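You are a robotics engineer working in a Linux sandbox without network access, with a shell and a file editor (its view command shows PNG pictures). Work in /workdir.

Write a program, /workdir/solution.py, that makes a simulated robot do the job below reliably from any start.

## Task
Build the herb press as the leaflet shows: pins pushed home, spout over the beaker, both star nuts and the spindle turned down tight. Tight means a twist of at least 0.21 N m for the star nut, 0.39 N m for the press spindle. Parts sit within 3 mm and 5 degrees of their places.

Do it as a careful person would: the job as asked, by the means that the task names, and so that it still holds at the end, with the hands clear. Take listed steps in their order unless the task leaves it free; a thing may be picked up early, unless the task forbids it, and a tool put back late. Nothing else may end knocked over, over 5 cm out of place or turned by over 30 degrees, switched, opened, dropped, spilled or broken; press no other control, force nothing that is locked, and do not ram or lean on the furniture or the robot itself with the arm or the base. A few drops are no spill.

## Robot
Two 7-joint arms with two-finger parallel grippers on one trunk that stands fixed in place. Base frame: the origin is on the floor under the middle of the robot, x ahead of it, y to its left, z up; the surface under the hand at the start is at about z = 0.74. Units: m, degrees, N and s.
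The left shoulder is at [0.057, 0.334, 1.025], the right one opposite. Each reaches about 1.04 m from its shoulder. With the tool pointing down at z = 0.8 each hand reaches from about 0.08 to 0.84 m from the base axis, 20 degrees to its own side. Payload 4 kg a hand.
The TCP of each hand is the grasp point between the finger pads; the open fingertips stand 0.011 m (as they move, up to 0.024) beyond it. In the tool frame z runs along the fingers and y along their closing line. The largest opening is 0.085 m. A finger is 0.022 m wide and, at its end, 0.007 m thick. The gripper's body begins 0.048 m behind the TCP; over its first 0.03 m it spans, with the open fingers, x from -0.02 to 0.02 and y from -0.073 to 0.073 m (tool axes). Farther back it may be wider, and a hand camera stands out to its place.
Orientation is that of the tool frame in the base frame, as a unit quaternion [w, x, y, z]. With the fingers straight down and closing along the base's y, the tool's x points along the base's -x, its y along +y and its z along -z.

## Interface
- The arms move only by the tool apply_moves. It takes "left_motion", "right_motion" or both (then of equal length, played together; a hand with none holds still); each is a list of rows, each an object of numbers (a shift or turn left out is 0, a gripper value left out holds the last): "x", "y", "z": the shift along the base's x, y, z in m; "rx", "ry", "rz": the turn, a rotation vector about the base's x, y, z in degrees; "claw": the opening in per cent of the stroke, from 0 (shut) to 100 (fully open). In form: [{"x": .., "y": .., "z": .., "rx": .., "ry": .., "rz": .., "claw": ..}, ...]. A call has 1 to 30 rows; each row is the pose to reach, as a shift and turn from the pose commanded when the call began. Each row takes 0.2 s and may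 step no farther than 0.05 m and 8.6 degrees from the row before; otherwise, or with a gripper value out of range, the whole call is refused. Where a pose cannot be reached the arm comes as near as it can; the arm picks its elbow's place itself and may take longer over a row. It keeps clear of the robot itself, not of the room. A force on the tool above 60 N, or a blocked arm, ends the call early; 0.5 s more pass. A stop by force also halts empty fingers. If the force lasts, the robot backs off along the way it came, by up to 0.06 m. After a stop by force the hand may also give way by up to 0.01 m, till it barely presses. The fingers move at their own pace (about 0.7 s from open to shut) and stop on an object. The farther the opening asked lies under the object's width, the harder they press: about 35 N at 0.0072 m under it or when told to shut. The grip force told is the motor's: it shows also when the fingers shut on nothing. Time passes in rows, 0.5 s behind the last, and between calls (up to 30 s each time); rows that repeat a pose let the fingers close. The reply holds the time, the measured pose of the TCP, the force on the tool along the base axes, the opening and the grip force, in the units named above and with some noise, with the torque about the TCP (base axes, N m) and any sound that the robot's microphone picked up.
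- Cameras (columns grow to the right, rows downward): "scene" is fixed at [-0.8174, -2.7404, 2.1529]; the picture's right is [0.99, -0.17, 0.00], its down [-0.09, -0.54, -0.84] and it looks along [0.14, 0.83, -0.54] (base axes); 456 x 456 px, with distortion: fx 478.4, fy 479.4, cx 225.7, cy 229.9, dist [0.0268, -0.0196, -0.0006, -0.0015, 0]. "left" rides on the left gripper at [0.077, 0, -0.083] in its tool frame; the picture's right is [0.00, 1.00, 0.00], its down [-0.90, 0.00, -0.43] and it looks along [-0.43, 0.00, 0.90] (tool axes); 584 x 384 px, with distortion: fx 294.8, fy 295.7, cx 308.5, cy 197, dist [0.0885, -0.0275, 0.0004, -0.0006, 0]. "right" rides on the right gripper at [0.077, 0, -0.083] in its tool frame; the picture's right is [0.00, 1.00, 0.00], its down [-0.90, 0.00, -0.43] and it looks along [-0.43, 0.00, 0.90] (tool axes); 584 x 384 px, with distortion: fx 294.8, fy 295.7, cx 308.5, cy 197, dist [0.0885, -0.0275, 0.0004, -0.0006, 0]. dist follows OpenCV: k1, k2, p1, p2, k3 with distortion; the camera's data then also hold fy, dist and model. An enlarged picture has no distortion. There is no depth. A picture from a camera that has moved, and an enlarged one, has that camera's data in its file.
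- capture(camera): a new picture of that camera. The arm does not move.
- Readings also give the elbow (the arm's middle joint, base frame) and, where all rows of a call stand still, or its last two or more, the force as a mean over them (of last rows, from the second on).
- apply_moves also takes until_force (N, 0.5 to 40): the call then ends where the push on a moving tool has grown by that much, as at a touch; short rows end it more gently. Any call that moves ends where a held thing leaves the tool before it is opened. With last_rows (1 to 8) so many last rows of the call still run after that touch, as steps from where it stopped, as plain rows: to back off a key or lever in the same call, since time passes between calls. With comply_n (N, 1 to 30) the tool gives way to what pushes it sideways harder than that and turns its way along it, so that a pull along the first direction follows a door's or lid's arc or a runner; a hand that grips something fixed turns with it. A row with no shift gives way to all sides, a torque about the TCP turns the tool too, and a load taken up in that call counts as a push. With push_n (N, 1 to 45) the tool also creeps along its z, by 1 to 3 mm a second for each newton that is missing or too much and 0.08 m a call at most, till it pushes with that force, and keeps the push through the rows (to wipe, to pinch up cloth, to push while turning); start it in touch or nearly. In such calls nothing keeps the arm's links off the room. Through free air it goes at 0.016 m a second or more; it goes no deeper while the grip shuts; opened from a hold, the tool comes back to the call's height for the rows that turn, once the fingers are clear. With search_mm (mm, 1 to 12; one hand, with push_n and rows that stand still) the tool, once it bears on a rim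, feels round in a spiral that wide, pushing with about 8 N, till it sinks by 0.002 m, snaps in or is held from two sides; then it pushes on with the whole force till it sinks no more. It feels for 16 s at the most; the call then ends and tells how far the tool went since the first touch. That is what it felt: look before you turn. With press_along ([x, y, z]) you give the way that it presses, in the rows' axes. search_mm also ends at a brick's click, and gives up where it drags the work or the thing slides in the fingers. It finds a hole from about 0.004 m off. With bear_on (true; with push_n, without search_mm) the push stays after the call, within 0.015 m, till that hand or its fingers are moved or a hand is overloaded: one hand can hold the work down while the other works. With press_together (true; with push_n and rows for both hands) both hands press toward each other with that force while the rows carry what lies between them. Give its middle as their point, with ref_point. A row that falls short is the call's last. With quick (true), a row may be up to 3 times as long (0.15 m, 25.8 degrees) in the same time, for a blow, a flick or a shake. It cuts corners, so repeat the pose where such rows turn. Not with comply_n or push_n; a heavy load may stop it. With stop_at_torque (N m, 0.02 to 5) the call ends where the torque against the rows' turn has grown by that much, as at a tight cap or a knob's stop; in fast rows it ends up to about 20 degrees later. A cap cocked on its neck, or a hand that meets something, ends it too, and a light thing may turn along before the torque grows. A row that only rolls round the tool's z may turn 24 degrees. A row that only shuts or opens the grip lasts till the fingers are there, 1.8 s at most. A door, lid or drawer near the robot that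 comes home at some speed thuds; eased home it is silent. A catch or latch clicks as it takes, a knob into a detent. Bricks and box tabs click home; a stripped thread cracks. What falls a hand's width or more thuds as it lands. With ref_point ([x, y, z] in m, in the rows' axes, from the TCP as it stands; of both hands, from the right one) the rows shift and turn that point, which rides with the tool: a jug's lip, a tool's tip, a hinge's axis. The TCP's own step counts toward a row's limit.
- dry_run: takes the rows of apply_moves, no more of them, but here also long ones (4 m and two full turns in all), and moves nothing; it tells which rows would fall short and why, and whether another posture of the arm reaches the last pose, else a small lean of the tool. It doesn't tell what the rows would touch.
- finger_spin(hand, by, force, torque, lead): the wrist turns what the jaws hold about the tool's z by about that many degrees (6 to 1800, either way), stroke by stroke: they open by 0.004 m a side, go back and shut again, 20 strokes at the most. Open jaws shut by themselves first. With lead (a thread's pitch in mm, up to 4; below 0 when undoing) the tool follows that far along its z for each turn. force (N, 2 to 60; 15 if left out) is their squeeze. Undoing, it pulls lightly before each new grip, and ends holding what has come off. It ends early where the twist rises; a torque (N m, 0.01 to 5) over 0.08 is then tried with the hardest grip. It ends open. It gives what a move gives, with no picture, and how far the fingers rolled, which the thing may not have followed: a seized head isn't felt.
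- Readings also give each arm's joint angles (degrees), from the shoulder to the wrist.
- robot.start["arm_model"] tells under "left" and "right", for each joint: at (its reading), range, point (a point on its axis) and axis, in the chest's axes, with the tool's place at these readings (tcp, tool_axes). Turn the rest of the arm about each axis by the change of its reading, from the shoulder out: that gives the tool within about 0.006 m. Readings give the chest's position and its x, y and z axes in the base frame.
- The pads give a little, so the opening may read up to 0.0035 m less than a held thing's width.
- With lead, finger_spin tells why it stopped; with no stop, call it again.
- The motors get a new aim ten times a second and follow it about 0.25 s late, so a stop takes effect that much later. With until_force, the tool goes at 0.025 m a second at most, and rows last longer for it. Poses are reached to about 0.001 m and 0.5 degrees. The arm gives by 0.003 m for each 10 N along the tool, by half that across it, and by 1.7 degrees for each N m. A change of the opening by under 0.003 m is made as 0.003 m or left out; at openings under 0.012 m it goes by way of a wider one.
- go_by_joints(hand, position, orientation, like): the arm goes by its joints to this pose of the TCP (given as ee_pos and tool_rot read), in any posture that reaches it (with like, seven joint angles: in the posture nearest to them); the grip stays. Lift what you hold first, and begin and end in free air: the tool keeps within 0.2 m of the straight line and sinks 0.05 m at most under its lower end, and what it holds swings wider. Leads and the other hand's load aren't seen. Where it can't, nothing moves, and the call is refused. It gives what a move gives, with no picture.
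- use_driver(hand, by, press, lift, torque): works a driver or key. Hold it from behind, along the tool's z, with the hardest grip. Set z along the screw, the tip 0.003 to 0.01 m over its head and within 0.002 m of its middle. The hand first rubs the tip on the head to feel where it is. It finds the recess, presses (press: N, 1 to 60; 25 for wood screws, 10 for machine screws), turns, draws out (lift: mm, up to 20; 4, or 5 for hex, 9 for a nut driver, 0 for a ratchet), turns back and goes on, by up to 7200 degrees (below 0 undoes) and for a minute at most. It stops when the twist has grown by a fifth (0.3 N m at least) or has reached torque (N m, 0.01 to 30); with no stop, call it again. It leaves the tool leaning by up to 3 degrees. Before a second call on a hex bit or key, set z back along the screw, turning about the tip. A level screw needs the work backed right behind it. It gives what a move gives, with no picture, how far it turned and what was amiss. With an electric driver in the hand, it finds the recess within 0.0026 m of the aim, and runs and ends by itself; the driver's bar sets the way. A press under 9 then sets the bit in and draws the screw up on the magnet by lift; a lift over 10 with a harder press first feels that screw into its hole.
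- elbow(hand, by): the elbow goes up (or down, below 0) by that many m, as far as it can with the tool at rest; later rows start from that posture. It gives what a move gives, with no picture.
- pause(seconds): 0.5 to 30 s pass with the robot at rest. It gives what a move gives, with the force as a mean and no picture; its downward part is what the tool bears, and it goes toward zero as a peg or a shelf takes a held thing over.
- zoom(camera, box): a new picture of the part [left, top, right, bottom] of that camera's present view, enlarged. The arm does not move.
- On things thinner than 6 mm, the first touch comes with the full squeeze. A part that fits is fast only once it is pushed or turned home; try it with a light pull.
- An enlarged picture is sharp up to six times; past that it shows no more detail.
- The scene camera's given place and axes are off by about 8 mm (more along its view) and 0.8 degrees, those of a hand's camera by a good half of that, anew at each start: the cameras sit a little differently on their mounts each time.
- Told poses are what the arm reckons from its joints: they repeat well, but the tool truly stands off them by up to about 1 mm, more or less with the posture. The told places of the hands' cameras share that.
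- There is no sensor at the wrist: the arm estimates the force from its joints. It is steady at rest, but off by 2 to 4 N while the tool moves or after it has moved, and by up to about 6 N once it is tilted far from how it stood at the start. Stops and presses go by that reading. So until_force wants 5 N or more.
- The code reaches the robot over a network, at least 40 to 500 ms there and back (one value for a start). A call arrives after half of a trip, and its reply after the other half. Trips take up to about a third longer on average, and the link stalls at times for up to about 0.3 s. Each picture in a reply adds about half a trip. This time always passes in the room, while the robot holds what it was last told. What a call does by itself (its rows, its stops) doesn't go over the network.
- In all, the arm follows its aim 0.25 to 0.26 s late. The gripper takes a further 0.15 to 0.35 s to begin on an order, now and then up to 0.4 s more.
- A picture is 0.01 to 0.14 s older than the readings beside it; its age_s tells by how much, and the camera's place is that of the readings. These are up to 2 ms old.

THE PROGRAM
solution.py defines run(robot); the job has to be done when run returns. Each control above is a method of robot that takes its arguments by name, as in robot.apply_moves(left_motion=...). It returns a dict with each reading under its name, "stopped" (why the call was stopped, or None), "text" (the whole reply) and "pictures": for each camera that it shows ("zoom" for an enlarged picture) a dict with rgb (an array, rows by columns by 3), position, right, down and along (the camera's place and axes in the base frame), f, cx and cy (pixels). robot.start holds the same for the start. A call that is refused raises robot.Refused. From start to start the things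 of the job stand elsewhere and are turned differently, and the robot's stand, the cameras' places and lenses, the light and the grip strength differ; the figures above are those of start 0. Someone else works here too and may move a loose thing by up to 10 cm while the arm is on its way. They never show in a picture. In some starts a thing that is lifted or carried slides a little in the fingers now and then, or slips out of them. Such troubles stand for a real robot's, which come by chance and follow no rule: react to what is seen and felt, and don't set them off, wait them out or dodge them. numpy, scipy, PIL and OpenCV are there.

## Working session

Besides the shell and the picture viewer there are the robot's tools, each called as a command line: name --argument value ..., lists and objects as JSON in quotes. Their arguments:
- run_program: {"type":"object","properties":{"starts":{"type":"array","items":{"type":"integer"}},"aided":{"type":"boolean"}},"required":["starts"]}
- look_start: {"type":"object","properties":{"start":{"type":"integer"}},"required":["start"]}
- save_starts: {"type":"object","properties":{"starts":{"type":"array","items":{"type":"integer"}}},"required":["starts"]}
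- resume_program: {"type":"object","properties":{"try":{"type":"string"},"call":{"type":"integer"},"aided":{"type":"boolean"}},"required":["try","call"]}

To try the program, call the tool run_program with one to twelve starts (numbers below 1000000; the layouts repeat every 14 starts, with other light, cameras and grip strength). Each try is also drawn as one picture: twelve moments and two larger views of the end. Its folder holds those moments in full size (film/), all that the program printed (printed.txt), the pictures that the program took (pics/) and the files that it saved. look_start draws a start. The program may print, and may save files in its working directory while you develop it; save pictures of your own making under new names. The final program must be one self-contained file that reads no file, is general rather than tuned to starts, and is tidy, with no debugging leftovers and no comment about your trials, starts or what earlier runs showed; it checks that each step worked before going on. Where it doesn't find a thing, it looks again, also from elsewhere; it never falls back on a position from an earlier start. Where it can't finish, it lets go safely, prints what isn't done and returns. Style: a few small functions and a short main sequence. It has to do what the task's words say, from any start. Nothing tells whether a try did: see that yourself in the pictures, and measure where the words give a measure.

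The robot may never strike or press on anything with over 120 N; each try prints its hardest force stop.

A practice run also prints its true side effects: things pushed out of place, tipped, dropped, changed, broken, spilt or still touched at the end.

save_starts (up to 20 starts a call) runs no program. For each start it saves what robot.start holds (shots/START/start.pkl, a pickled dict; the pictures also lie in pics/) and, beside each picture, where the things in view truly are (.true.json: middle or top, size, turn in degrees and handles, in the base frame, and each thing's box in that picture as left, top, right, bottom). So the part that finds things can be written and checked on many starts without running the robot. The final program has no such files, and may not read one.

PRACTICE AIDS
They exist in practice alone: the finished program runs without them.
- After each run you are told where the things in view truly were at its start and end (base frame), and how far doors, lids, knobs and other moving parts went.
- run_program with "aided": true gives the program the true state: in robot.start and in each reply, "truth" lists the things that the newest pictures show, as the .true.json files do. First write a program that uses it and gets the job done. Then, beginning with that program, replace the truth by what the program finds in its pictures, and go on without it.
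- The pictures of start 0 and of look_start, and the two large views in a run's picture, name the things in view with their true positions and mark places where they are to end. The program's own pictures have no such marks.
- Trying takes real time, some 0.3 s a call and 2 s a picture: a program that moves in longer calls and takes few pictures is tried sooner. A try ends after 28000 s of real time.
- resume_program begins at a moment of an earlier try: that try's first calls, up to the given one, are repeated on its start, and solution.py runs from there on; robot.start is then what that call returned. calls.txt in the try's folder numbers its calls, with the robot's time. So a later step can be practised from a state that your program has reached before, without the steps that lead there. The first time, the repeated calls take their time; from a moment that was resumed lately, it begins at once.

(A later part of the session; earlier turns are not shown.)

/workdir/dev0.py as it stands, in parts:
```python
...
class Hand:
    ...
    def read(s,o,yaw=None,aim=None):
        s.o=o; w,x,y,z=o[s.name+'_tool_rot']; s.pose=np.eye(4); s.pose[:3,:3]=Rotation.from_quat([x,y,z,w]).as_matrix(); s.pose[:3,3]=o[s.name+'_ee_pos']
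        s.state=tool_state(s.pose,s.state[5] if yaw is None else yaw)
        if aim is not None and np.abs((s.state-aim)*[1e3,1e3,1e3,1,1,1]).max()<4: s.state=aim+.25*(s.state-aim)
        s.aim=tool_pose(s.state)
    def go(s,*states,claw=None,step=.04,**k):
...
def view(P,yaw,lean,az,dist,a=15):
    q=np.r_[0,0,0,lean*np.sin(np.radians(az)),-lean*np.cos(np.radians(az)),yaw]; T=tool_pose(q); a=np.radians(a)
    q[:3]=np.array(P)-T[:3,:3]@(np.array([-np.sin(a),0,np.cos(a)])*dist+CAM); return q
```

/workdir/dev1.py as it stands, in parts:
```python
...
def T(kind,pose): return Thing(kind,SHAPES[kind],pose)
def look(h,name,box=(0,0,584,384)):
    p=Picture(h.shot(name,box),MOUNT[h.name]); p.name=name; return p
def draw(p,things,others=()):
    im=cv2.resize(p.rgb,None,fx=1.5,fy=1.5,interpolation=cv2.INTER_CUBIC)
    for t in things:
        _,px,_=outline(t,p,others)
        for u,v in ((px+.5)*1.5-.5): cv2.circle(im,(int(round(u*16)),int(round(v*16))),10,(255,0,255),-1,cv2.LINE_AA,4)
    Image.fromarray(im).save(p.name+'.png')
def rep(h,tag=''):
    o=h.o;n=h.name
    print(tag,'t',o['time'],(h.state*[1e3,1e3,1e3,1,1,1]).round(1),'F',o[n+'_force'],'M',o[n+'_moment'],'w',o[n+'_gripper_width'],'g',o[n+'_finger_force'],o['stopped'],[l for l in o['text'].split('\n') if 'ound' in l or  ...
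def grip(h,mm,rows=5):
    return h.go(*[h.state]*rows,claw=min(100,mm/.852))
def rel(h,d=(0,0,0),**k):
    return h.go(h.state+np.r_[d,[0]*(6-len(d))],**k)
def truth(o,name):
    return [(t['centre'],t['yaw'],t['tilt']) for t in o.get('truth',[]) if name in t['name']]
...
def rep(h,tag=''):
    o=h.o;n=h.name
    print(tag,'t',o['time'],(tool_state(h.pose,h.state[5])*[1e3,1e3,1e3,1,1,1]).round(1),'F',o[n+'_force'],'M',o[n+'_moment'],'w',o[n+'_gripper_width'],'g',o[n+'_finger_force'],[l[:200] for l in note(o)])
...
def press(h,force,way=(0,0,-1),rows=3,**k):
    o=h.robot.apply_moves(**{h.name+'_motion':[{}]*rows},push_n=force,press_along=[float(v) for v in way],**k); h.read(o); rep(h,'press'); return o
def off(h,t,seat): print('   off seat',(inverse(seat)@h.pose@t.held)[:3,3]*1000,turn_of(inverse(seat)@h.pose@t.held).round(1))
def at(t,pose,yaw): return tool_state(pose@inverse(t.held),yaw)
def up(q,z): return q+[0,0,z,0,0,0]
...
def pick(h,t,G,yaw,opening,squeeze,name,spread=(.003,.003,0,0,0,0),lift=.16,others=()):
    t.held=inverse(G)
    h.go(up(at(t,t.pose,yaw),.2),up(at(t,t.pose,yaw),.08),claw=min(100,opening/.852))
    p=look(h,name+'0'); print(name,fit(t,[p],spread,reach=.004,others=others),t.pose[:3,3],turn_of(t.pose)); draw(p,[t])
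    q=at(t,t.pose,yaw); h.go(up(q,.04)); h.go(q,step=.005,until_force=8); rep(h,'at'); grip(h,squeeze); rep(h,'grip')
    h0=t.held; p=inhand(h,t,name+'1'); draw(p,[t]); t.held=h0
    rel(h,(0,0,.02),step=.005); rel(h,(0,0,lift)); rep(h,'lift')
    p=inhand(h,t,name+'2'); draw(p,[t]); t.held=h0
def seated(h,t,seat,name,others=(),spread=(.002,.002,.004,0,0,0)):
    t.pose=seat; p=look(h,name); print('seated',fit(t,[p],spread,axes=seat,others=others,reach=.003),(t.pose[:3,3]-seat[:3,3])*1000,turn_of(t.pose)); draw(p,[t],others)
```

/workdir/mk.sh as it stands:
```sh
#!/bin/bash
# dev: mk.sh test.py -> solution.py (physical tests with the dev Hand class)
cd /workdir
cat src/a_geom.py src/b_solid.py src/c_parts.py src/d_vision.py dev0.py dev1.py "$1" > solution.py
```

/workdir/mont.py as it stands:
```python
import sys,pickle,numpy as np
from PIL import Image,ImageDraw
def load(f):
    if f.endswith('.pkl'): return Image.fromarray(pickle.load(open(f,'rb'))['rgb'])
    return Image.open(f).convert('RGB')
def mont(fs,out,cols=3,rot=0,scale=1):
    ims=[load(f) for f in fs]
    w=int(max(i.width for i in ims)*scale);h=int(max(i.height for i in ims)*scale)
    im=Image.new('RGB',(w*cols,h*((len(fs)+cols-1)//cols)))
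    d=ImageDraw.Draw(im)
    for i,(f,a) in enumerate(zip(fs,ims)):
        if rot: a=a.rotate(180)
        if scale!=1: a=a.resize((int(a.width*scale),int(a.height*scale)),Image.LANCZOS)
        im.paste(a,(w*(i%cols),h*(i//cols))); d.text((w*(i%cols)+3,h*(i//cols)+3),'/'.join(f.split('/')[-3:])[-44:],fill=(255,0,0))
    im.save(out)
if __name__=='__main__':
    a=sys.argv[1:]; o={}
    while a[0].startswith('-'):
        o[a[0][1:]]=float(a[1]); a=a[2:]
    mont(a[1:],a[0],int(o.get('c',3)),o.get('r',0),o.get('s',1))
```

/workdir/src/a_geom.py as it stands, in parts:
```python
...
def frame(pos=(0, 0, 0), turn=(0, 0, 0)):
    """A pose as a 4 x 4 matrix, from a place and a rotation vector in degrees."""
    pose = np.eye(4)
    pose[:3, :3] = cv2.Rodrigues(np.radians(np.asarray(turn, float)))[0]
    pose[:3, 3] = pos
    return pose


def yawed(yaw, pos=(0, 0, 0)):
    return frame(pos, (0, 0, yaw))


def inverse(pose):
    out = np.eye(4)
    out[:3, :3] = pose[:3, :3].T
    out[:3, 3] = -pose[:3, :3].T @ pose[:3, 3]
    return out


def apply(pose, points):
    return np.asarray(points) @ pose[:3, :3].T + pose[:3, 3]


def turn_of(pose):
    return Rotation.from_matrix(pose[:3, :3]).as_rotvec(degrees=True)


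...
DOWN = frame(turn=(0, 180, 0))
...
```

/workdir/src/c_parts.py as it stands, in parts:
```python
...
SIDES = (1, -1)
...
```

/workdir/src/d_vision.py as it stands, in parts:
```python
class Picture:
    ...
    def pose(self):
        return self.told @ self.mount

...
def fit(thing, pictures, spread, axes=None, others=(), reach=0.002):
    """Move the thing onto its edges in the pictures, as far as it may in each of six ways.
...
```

View /workdir/v/a.png

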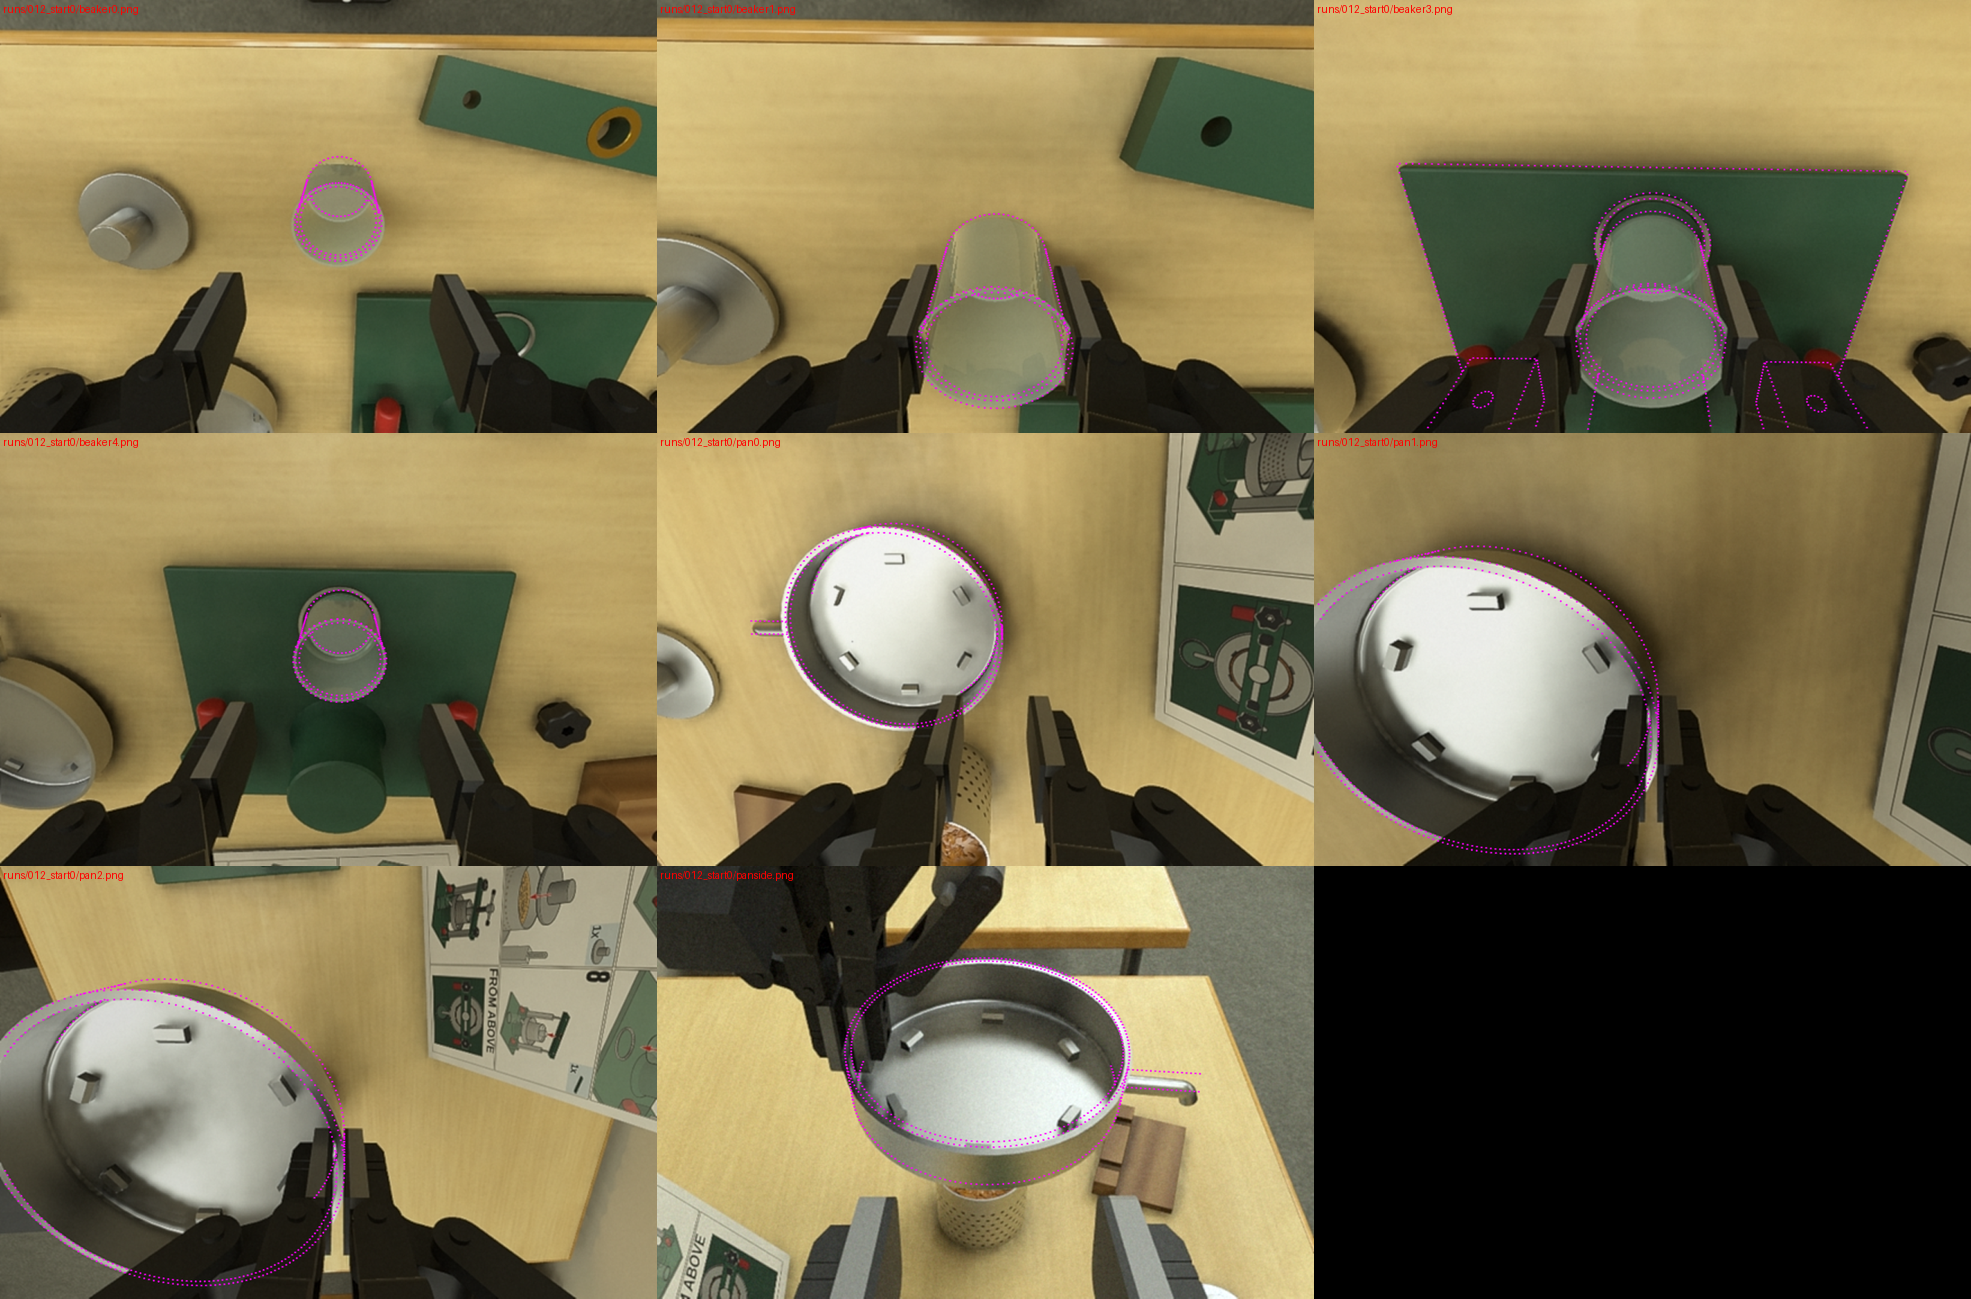

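```bash
cd /workdir; sed -i "s/if o\['stopped'\] or 'reach' in o\['text'\]: print('!!',s.name,o\['stopped'\],\[l for l in o\['text'\].split('\\\\n') if 'reach' in l\]); break/if 'reach' in o['text']: raise SystemError(o['text'][-400:])\n            if o['stopped']: break/" dev0.py; grep -n "SystemError" dev0.py
cat > t/6.py <<'EOF'
def run(robot):
    L,R=Hand(robot,'left'),Hand(robot,'right')
    B=yawed(0.2,(.6145,.105,.74)); base=T('base',B)
    t=T('pan',yawed(-5,(.607,-.121,.74)))
    pick(R,t,yawed(-135)@frame((.0572,0,.033-.014+.024))@yawed(90)@DOWN,-45,24,0,'pan',spread=(.003,.003,0,0,0,1),lift=.2)
    P=(R.pose@t.held)[:3,3]
    L.go([.4,.35,1.1,0,0,180],view(P+[0,0,.015],90,-100,90,.3,25.4)); rep(L,'L'); p=look(L,'panside',(200,120,420,270)); t.pose=R.pose@t.held; draw(p,[t])
    L.go([.4,.42,1.1,0,0,90])
    seat=B@frame((0,0,.058)); q=at(t,seat,-45); R.go(up(R.state,-.11),up(q,.04)+[-.12,-.12,0,0,0,0],up(q,.04)+[-.1,0,0,0,0,0],up(q,.04),up(q,.02)); p=look(R,'pan3'); t.pose=R.pose@t.held; draw(p,[t,base],[t])
    R.go(up(q,-.008),step=.002,until_force=6); rep(R,'down'); off(R,t,seat); grip(R,22); rel(R,(0,0,.08),step=.02); seated(R,t,seat,'pan4',spread=(.002,.002,.004,1,1,2)); rel(R,(-.05,-.1,.05))
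    pan=t
    t=T('basket',frame((.611,-.25,.74)))
    pick(R,t,frame((0,0,.062))@yawed(-60)@DOWN,-60,85,72,'basket',lift=.1)
    seat=B@frame((0,0,.071)); q=at(t,seat,-60); R.go(up(q,.04)+[-.12,-.12,0,0,0,0],up(q,.04)+[-.1,0,0,0,0,0],up(q,.04),up(q,.02)); p=look(R,'basket3'); t.pose=R.pose@t.held; draw(p,[t,pan],[t])
    R.go(up(q,-.008),step=.002,until_force=6); rep(R,'down'); off(R,t,seat); grip(R,85); rel(R,(0,0,.04),step=.02); rel(R,(-.02,0,0)); seated(R,t,seat,'basket4'); rel(R,(-.1,-.1,.02))
    basket=t
    t=T('plate',frame((.438,-.144,.74)))
    pick(R,t,frame((0,0,.032))@yawed(-60)@DOWN,-60,45,0,'plate',lift=.15)
    seat=B@frame((0,0,.126)); q=at(t,seat,-60); R.go(up(q,.03)+[-.1,0,0,0,0,0],up(q,.03),up(q,.02)); p=look(R,'plate3'); t.pose=R.pose@t.held; draw(p,[t,basket],[t])
    R.go(up(q,-.012),step=.002,until_force=6); rep(R,'down'); off(R,t,seat); grip(R,38); rel(R,(0,0,.04),step=.02); rel(R,(-.02,0,0)); seated(R,t,seat,'plate4',[basket]); rel(R,(-.1,-.1,.02))
    R.go([.4,-.42,1.1,0,0,-60])
    L.go([.4,.35,1.1,0,0,180],view(B[:3,3]+[0,0,.1],180,60,-40,.3,25.4)); p=look(L,'side',(170,80,450,300)); draw(p,[pan,basket,t],[pan,basket])
EOF
./mk.sh t/6.py
```

```text
24:            if 'reach' in o['text']: raise SystemError(o['text'][-400:])
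```

resume_program --try "012_start0" --call 93 --aided true

```text
start 0: the program ran to its end; ended at 304 s after 57 calls; force stops 0; side effects: none; picture: runs/013_start0/film.png
truly, at the start (base frame, m): steel upright middle [0.653, 0.509, 0.838], turned -81.0 degrees; locking pin middle [0.478, -0.28, 0.757], turned -109.0 degrees; steel upright middle [0.662, 0.455, 0.838], turned -81.0 degrees; locking pin middle [0.46, -0.333, 0.757], turned -109.0 degrees; small beaker middle [0.415, -0.012, 0.765], turned 7.0 degrees; juice pan middle [0.591, -0.12, 0.756], turned -95.0 degrees; perforated basket middle [0.611, -0.25, 0.775], turned 106.0 degrees; pressure plate middle [0.438, -0.144, 0.756], turned -110.0 degrees; press crossbar middle [0.374, 0.134, 0.748], turned -102.0 degrees; star nut middle [0.599, 0.266, 0.75], turned -150.0 degrees; star nut middle [0.773, 0.265, 0.75], turned 130.0 degrees; press spindle middle [0.502, 0.419, 0.751], turned -108.0 degrees; drilled rest middle [0.666, 0.425, 0.76], turned -81.0 degrees; herb press base middle [0.565, 0.1, 0.774], turned -90.0 degrees; pin cradle middle [0.464, -0.305, 0.749], turned -109.0 degrees
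truly, at the end (base frame, m): steel upright middle [0.616, 0.185, 0.841], turned -90.0 degrees; locking pin middle [0.604, 0.185, 0.774], turned -90.0 degrees; steel upright middle [0.615, 0.025, 0.841], turned -90.0 degrees; locking pin middle [0.604, 0.025, 0.774], turned -90.0 degrees; small beaker middle [0.526, 0.106, 0.776], turned 9.0 degrees; juice pan middle [0.598, 0.104, 0.816], turned -88.0 degrees; perforated basket middle [0.615, 0.105, 0.846], turned 110.0 degrees; pressure plate middle [0.615, 0.105, 0.882], turned -109.0 degrees; press crossbar middle [0.374, 0.134, 0.748], turned -102.0 degrees; star nut middle [0.599, 0.266, 0.75], turned -150.0 degrees; press spindle middle [0.502, 0.42, 0.751], turned -108.0 degrees; herb press base middle [0.583, 0.105, 0.774], turned -90.0 degrees; drilled rest middle [0.666, 0.425, 0.76], turned -81.0 degrees; pin cradle middle [0.464, -0.305, 0.749], turned -109.0 degrees; leaflet middle [0.85, 0.012, 0.873], turned -86.0 degrees
9 -157.  1003.2   -0.    -0.1  -49.3] F [0.2, -0.3, -1.7] M [-0.14, 0.07, 0.0] w 0.004 g 32.2 []
pan2 share 0.53 slid [ 0.75 -0.65 -0.1 ] [ 0.   -0.62 -0.  ]
L t 207.5 [607.6  76.3 999.7 -98.   -1.5  90.7] F [-4.1, 5.5, 14.9] M [2.22, 0.36, 0.07] w 0.0376 g 0.0 []
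down t 219.8 [574.9  64.3 847.1   0.   -0.3 -44.7] F [0.8, 0.3, -0.3] M [-0.12, -0.02, -0.04] w 0.004 g 32.1 ["stopped in row 11 (right hand): the force on the tool changed by as much as was asked; the commanded pose now lies on the row's line, as far along as the tool got"]
   off seat [ 0.8019 -0.0076  6.2932] [ 0.  -0.3  0.1]
seated 0.81435144 [-1.7685  0.0244  5.0323] [ 0.3984 -0.1043 -1.2144]
basket 0.8189142 [ 0.6108 -0.2504  0.74  ] [0. 0. 0.]
at t 236.1 [ 610.8 -250.2  801.7   -0.1    0.1  -60.1] F [0.4, 0.8, -0.7] M [-0.1, -0.05, 0.09] w 0.0848 g 0.0 []
grip t 238.8 [ 610.8 -250.3  801.9   -0.1    0.1  -60.1] F [-0.5, 0.2, 0.1] M [-0.06, -0.14, 0.08] w 0.0756 g 17.4 []
basket1 share 0.71 slid [-0.18 -0.28 -1.25] [-0.    0.23  0.  ]
lift t 243.3 [ 610.6 -250.8  922.1    0.1    0.1  -60.1] F [-0.7, 1.7, -3.8] M [-0.22, -0.11, 0.07] w 0.0756 g 17.0 []
basket2 share 0.82 slid [ 0.01  0.14 -1.16] [0.   0.01 0.  ]
down t 253.0 [614.8 104.9 873.8   0.3   0.3 -59.5] F [-1.0, 0.6, -1.7] M [-0.25, -0.19, 0.12] w 0.0752 g 19.2 ["stopped in row 14 (right hand): the force on the tool changed by as much as was asked; the commanded pose now lies on the row's line, as far along as the tool got"]
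   off seat [-0.0683  0.2541  0.8021] [0.3 0.3 0.3]
seated 0.76052153 [-0.3376 -0.1083  0.8351] [0.  0.  0.2]
plate 0.89262676 [ 0.4373 -0.1439  0.74  ] [0. 0. 0.]
at t 268.8 [ 437.5 -144.   772.3   -0.1    0.1  -60.4] F [0.0, -0.9, -0.1] M [0.08, -0.09, 0.04] w 0.0448 g 0.0 []
grip t 271.1 [ 437.4 -143.9  772.3   -0.2   -0.1  -60.4] F [-0.7, -0.7, 1.1] M [0.1, -0.1, 0.07] w 0.024 g 34.9 []
plate1 share 0.74 slid [-0.42 -0.09 -0.11] [-0.    1.04 -0.  ]
lift t 276.5 [ 437.9 -144.1  941.7   -0.3    0.   -60.3] F [-0.5, -0.3, -4.4] M [0.02, -0.13, 0.01] w 0.024 g 34.9 []
plate2 share 0.82 slid [-0.4  -0.18 -0.23] [ 0.    0.56 -0.  ]
down t 285.6 [614.4 104.8 898.1   0.   -0.  -59.9] F [-0.2, -0.6, -1.2] M [-0.04, -0.08, 0.01] w 0.024 g 34.8 ["stopped in row 14 (right hand): the force on the tool changed by as much as was asked; the commanded pose now lies on the row's line, as far along as the tool got"]
   off seat [-0.1007 -0.1996  0.1   ] [ 0.   0.  -0.1]
seated 0.7769122 [-0.1587  0.0987  0.5625] [0.  0.  0.2]
```

```bash
cd /workdir; python3 mont.py -c 3 -s 0.75 v/a.png runs/013_start0/pan{side,3,4}.png runs/013_start0/basket{0,3,4}.png runs/013_start0/plate{1,4}.png runs/013_start0/side.png; tail -2 runs/013_start0/calls.txt
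```

```text
149 303.5 s apply_moves
150 303.9 s zoom
```

View /workdir/v/a.png

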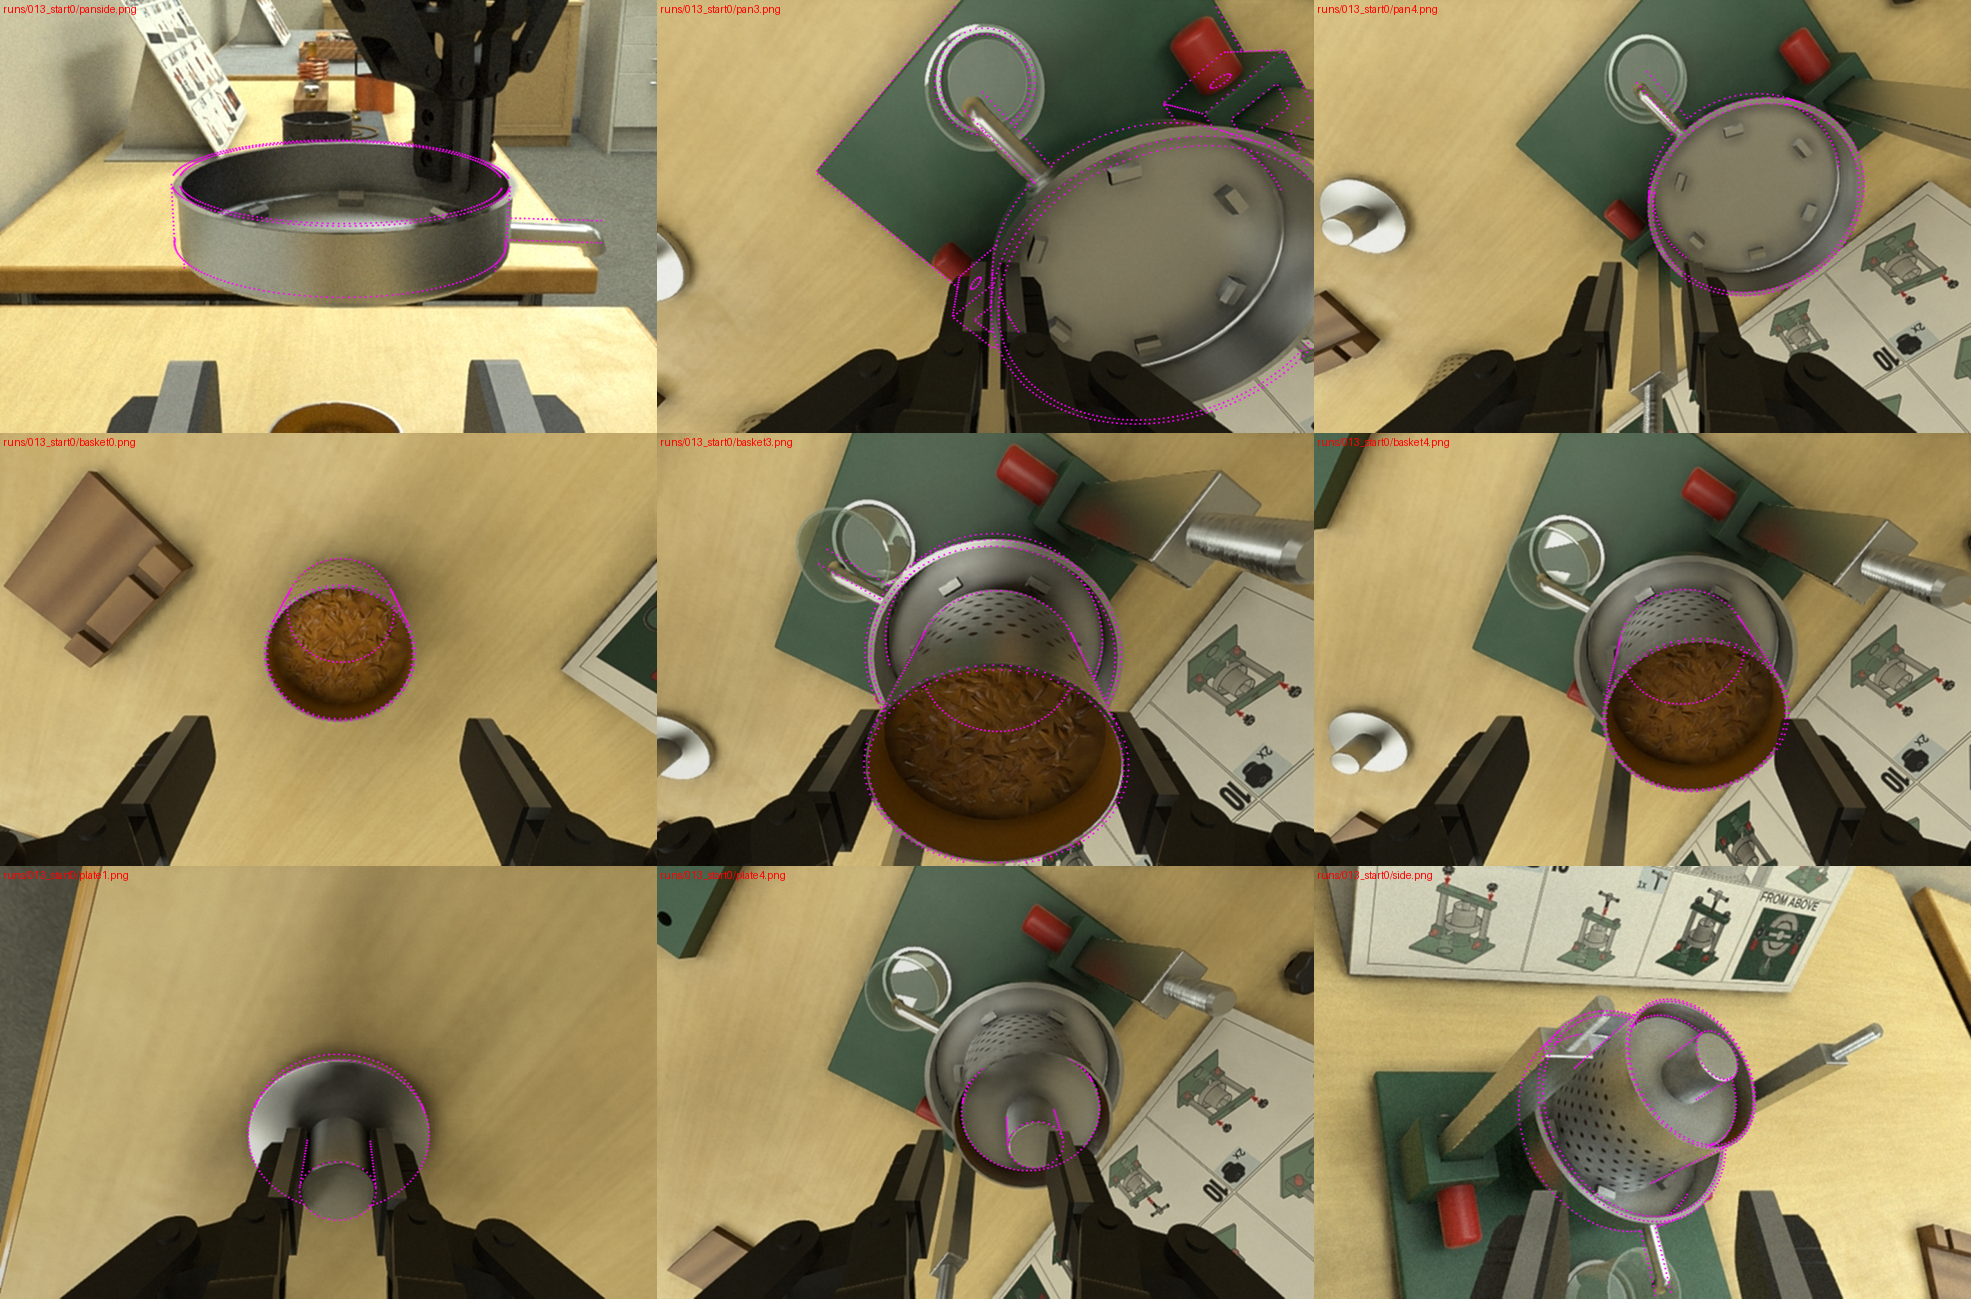

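```bash
cd /workdir; cat >> dev1.py <<'EOF'
def call(h,name,**k):
    o=getattr(h.robot,name)(hand=h.name,**k); h.read(o); rep(h,name); return o
EOF
cat > t/7.py <<'EOF'
def run(robot):
    L,R=Hand(robot,'left'),Hand(robot,'right'); L.read(robot.start,180)
    B=yawed(0.2,(.615,.105,.74)); base=T('base',B)
    ups=[T('upright',B@frame((0,.08*s,.01))) for s in SIDES]
    ps=[]
    for i,(yaw,lean,az) in enumerate([(180,30,-20),(90,15,-20)]):
        L.go(view(B[:3,3]+[0,0,.15],yaw,lean,az,.28,15)); ps.append(look(L,f'studs{i}',(100,0,500,270)))
    for u in ups: print(fit(u,ps,[.0003,.0003,.001,1,1,1],axes=u.pose@frame((0,0,.025)),others=[base]),(apply(inverse(B)@u.pose,[0,0,.18])*1000).round(1),turn_of(u.pose))
    for p in ps: draw(p,ups,[base])
    t=T('crossbar',yawed(-12,(.374,.134,.74)))
    pick(L,t,frame((0,0,.025))@yawed(90)@DOWN,90,55,0,'bar',spread=(.003,.003,0,0,0,2),lift=.2)
    seat=B@frame((0,0,.164)); q=at(t,seat,90); L.go(up(q,.04),up(q,.03)); p=look(L,'bar3'); t.pose=L.pose@t.held; draw(p,[t]+ups,[t])
    press(L,12,search_mm=3); off(L,t,seat); p=look(L,'bar4');t.pose=L.pose@t.held; draw(p,[t]+ups,[t])
    grip(L,48); rel(L,(0,0,.08),step=.02); seated(L,t,seat,'bar5',spread=(.002,.002,.002,0,0,1))
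    bar=t
    t=T('nut',yawed(-150+90,(.599,.266,.74)))
    L.go([.6,.27,1.0,0,0,90])
    pick(L,t,frame((0,0,.027))@yawed(120)@DOWN,60,50,0,'nut',spread=(.003,.003,0,0,0,10),lift=.2)
    seat=bar.pose@frame((0,.08,.016))@yawed(-30); q=at(t,seat,90); L.go(up(q,.03),up(q,.014)); p=look(L,'nut3'); t.pose=L.pose@t.held; draw(p,[t,bar]+ups,[t,bar])
    L.go(up(q,0),step=.002,until_force=6); rep(L,'down'); off(L,t,seat)
    p=look(L,'nut4')
EOF
./mk.sh t/7.py
```

```text
(no output)
```

resume_program --try "013_start0" --call 150 --aided true

```text
start 0: the program ran to its end; ended at 382 s after 34 calls; force stops 0; side effects: press nut0 is still touched; picture: runs/014_start0/film.png
truly, at the start (base frame, m): steel upright middle [0.653, 0.509, 0.838], turned -81.0 degrees; locking pin middle [0.478, -0.28, 0.757], turned -109.0 degrees; steel upright middle [0.662, 0.455, 0.838], turned -81.0 degrees; locking pin middle [0.46, -0.333, 0.757], turned -109.0 degrees; small beaker middle [0.415, -0.012, 0.765], turned 7.0 degrees; juice pan middle [0.591, -0.12, 0.756], turned -95.0 degrees; perforated basket middle [0.611, -0.25, 0.775], turned 106.0 degrees; pressure plate middle [0.438, -0.144, 0.756], turned -110.0 degrees; press crossbar middle [0.374, 0.134, 0.748], turned -102.0 degrees; star nut middle [0.599, 0.266, 0.75], turned -150.0 degrees; star nut middle [0.773, 0.265, 0.75], turned 130.0 degrees; press spindle middle [0.502, 0.419, 0.751], turned -108.0 degrees; drilled rest middle [0.666, 0.425, 0.76], turned -81.0 degrees; herb press base middle [0.565, 0.1, 0.774], turned -90.0 degrees; pin cradle middle [0.464, -0.305, 0.749], turned -109.0 degrees
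truly, at the end (base frame, m): locking pin middle [0.604, 0.185, 0.774], turned -91.0 degrees; steel upright middle [0.615, 0.025, 0.841], turned -90.0 degrees; small beaker middle [0.526, 0.106, 0.776], turned 9.0 degrees; juice pan middle [0.598, 0.105, 0.816], turned -90.0 degrees; perforated basket middle [0.615, 0.105, 0.846], turned 107.0 degrees; pressure plate middle [0.614, 0.105, 0.882], turned -109.0 degrees; press crossbar middle [0.616, 0.105, 0.912], turned -91.0 degrees; star nut middle [0.617, 0.184, 0.937], turned -120.0 degrees; star nut middle [0.773, 0.265, 0.75], turned 130.0 degrees; press spindle middle [0.502, 0.42, 0.751], turned -108.0 degrees; herb press base middle [0.583, 0.105, 0.774], turned -90.0 degrees; leaflet middle [0.85, 0.012, 0.873], turned -86.0 degrees; drilled rest middle [0.666, 0.425, 0.76], turned -81.0 degrees; pin cradle middle [0.464, -0.305, 0.749], turned -109.0 degrees
0.8589274 [  0.6  80.9 189.6] [-0.3049  0.1926 -0.0934]
0.89575505 [ -1.3 -78.7 191.1] [-0.5396 -0.361   0.2586]
bar 1.0 [0.3748 0.1355 0.74  ] [  0.       0.     -11.4856]
at t 320.5 [375.  135.4 765.1  -0.2   0.   78.6] F [0.8, -0.6, 1.6] M [0.06, 0.16, 0.0] w 0.0548 g 0.1 []
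grip t 323.0 [375.1 135.4 765.5  -0.2   0.   78.6] F [0.5, -0.3, 1.2] M [0.02, 0.18, 0.02] w 0.034 g 35.1 []
bar1 share 0.97 slid [-0.29 -0.78 -1.17] [-0.  -0.1  0. ]
lift t 328.0 [375.2 135.6 985.7  -0.2   0.   78.6] F [0.4, 0.2, -1.9] M [0.19, 0.16, -0.12] w 0.034 g 34.7 []
bar2 share 0.96 slid [-0.44 -0.75 -0.74] [-0.    0.05  0.  ]
press t 351.6 [618.2 106.3 929.5   0.2  -0.3  90. ] F [-1.5, -0.4, 5.3] M [0.04, 0.02, -0.09] w 0.034 g 34.7 ['the left tool went since the first touch: [0.0026, 0.0009, 0.0001]']
   off seat [3.3462 1.359  0.5005] [ 0.2 -0.3 -0.2]
seated 0.97383374 [1.0382 0.6906 0.9294] [ 0.      0.     -0.1153]
nut 0.8352941 [0.5992 0.2669 0.74  ] [  0.      0.    -59.521]
at t 367.6 [600.4 266.  778.2  -0.4  -0.4  60.5] F [-0.4, 0.3, 1.4] M [0.03, 0.09, -0.16] w 0.0508 g 0.2 ["stopped in row 8 (left hand): the force on the tool changed by as much as was asked; the commanded pose now lies on the row's line, as far along as the tool got"]
grip t 370.1 [599.6 267.6 778.7   0.   -0.   60.5] F [-0.2, 0.0, 2.8] M [0.13, 0.07, -0.16] w 0.0328 g 34.8 []
nut1 share 0.52 slid [ 1.01 -0.65 -1.67] [-0.    0.99 -0.  ]
lift t 375.3 [599.7 267.3 998.7   0.   -0.   60.4] F [0.5, 0.4, 0.7] M [0.02, 0.12, -0.19] w 0.0328 g 34.7 []
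nut2 share 0.5 slid [-0.84  0.06 -0.02] [-0.   -0.12 -0.  ]
down t 380.9 [616.6 185.3 965.4   0.   -0.   90.2] F [0.5, 0.5, 2.1] M [0.16, 0.16, -0.03] w 0.0328 g 35.0 ["stopped in row 4 (left hand): the force on the tool changed by as much as was asked; the commanded pose now lies on the row's line, as far along as the tool got"]
   off seat [ 0.5426 -0.1366 17.4706] [-0.  -0.   0.3]
```

```bash
cd /workdir; python3 mont.py -c 3 -s 0.75 v/a.png runs/014_start0/studs{0,1}.png runs/014_start0/bar{3,4,5}.png runs/014_start0/nut{0,1,3}.png runs/014_start0/nut4.pkl; tail -14 runs/014_start0/calls.txt
```

```text
171 360.0 s apply_moves
172 362.5 s apply_moves
173 363.1 s zoom
174 364.9 s apply_moves
175 367.6 s apply_moves
176 370.1 s apply_moves
177 370.5 s zoom
178 373.0 s apply_moves
179 375.3 s apply_moves
180 375.7 s zoom
181 378.1 s apply_moves
182 378.6 s zoom
183 380.9 s apply_moves
184 381.2 s zoom
```

View /workdir/v/a.png

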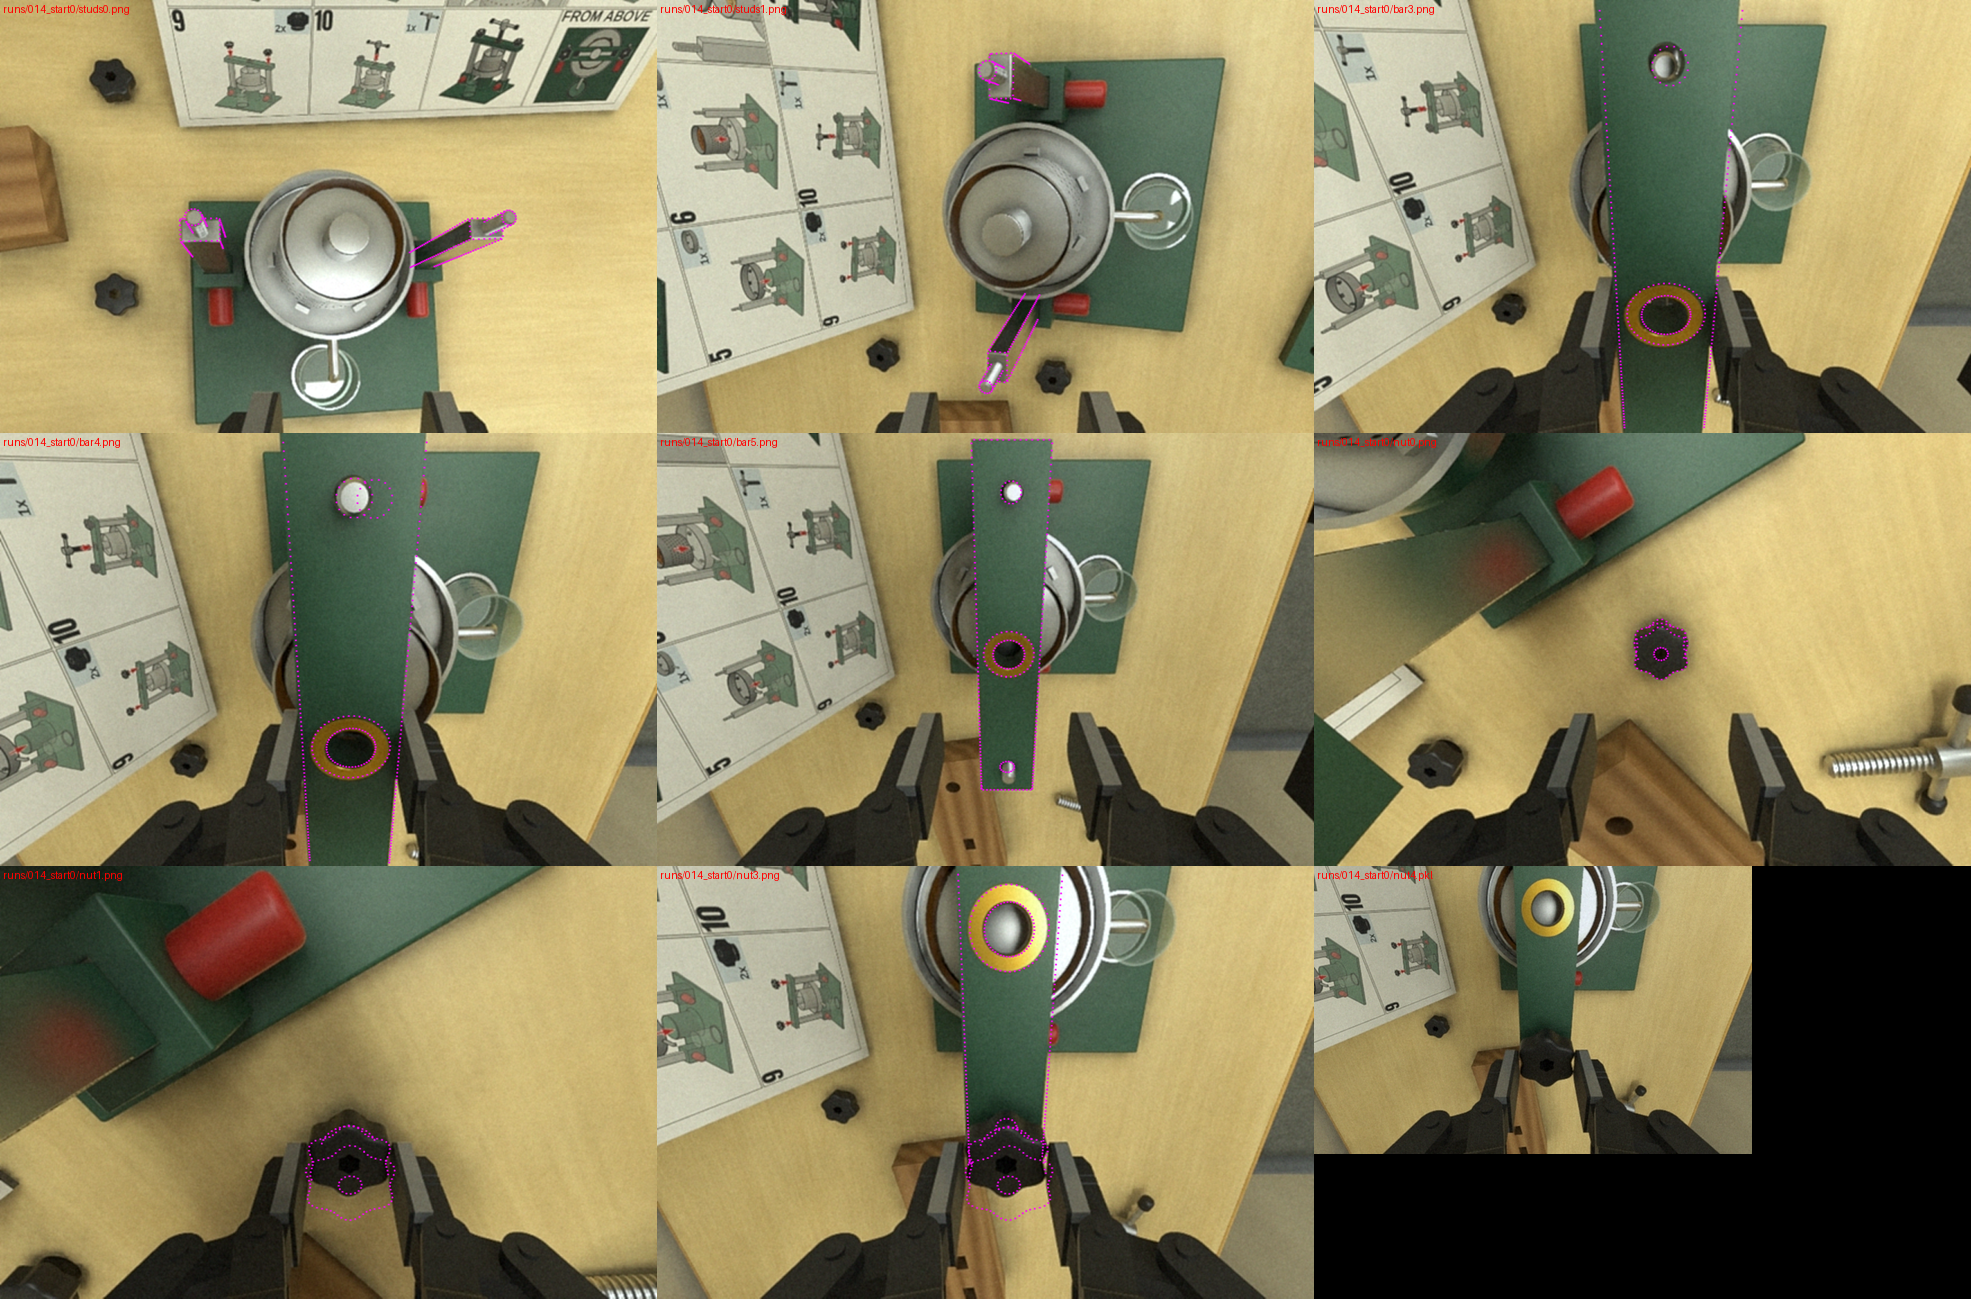

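```bash
cd /workdir; cat > t/8.py <<'EOF'
def run(robot):
    L,R=Hand(robot,'left'),Hand(robot,'right'); L.read(robot.start,90)
    grip(L,44); rep(L,'open'); p=look(L,'n0'); print(truth(robot.capture(camera='left'),'nut'))
    rel(L,(0,0,-.010),step=.003); rep(L,'lower')
    o=call(L,'finger_spin',by=720,force=15,torque=.3,lead=1.25); print(o['text']); print(truth(robot.capture(camera='left'),'nut'))
    o=call(L,'finger_spin',by=1800,force=15,torque=.3,lead=1.25); print(o['text']); print(truth(robot.capture(camera='left'),'nut'))
    p=look(L,'n1')
EOF
./mk.sh t/8.py
```

```text
(no output)
```

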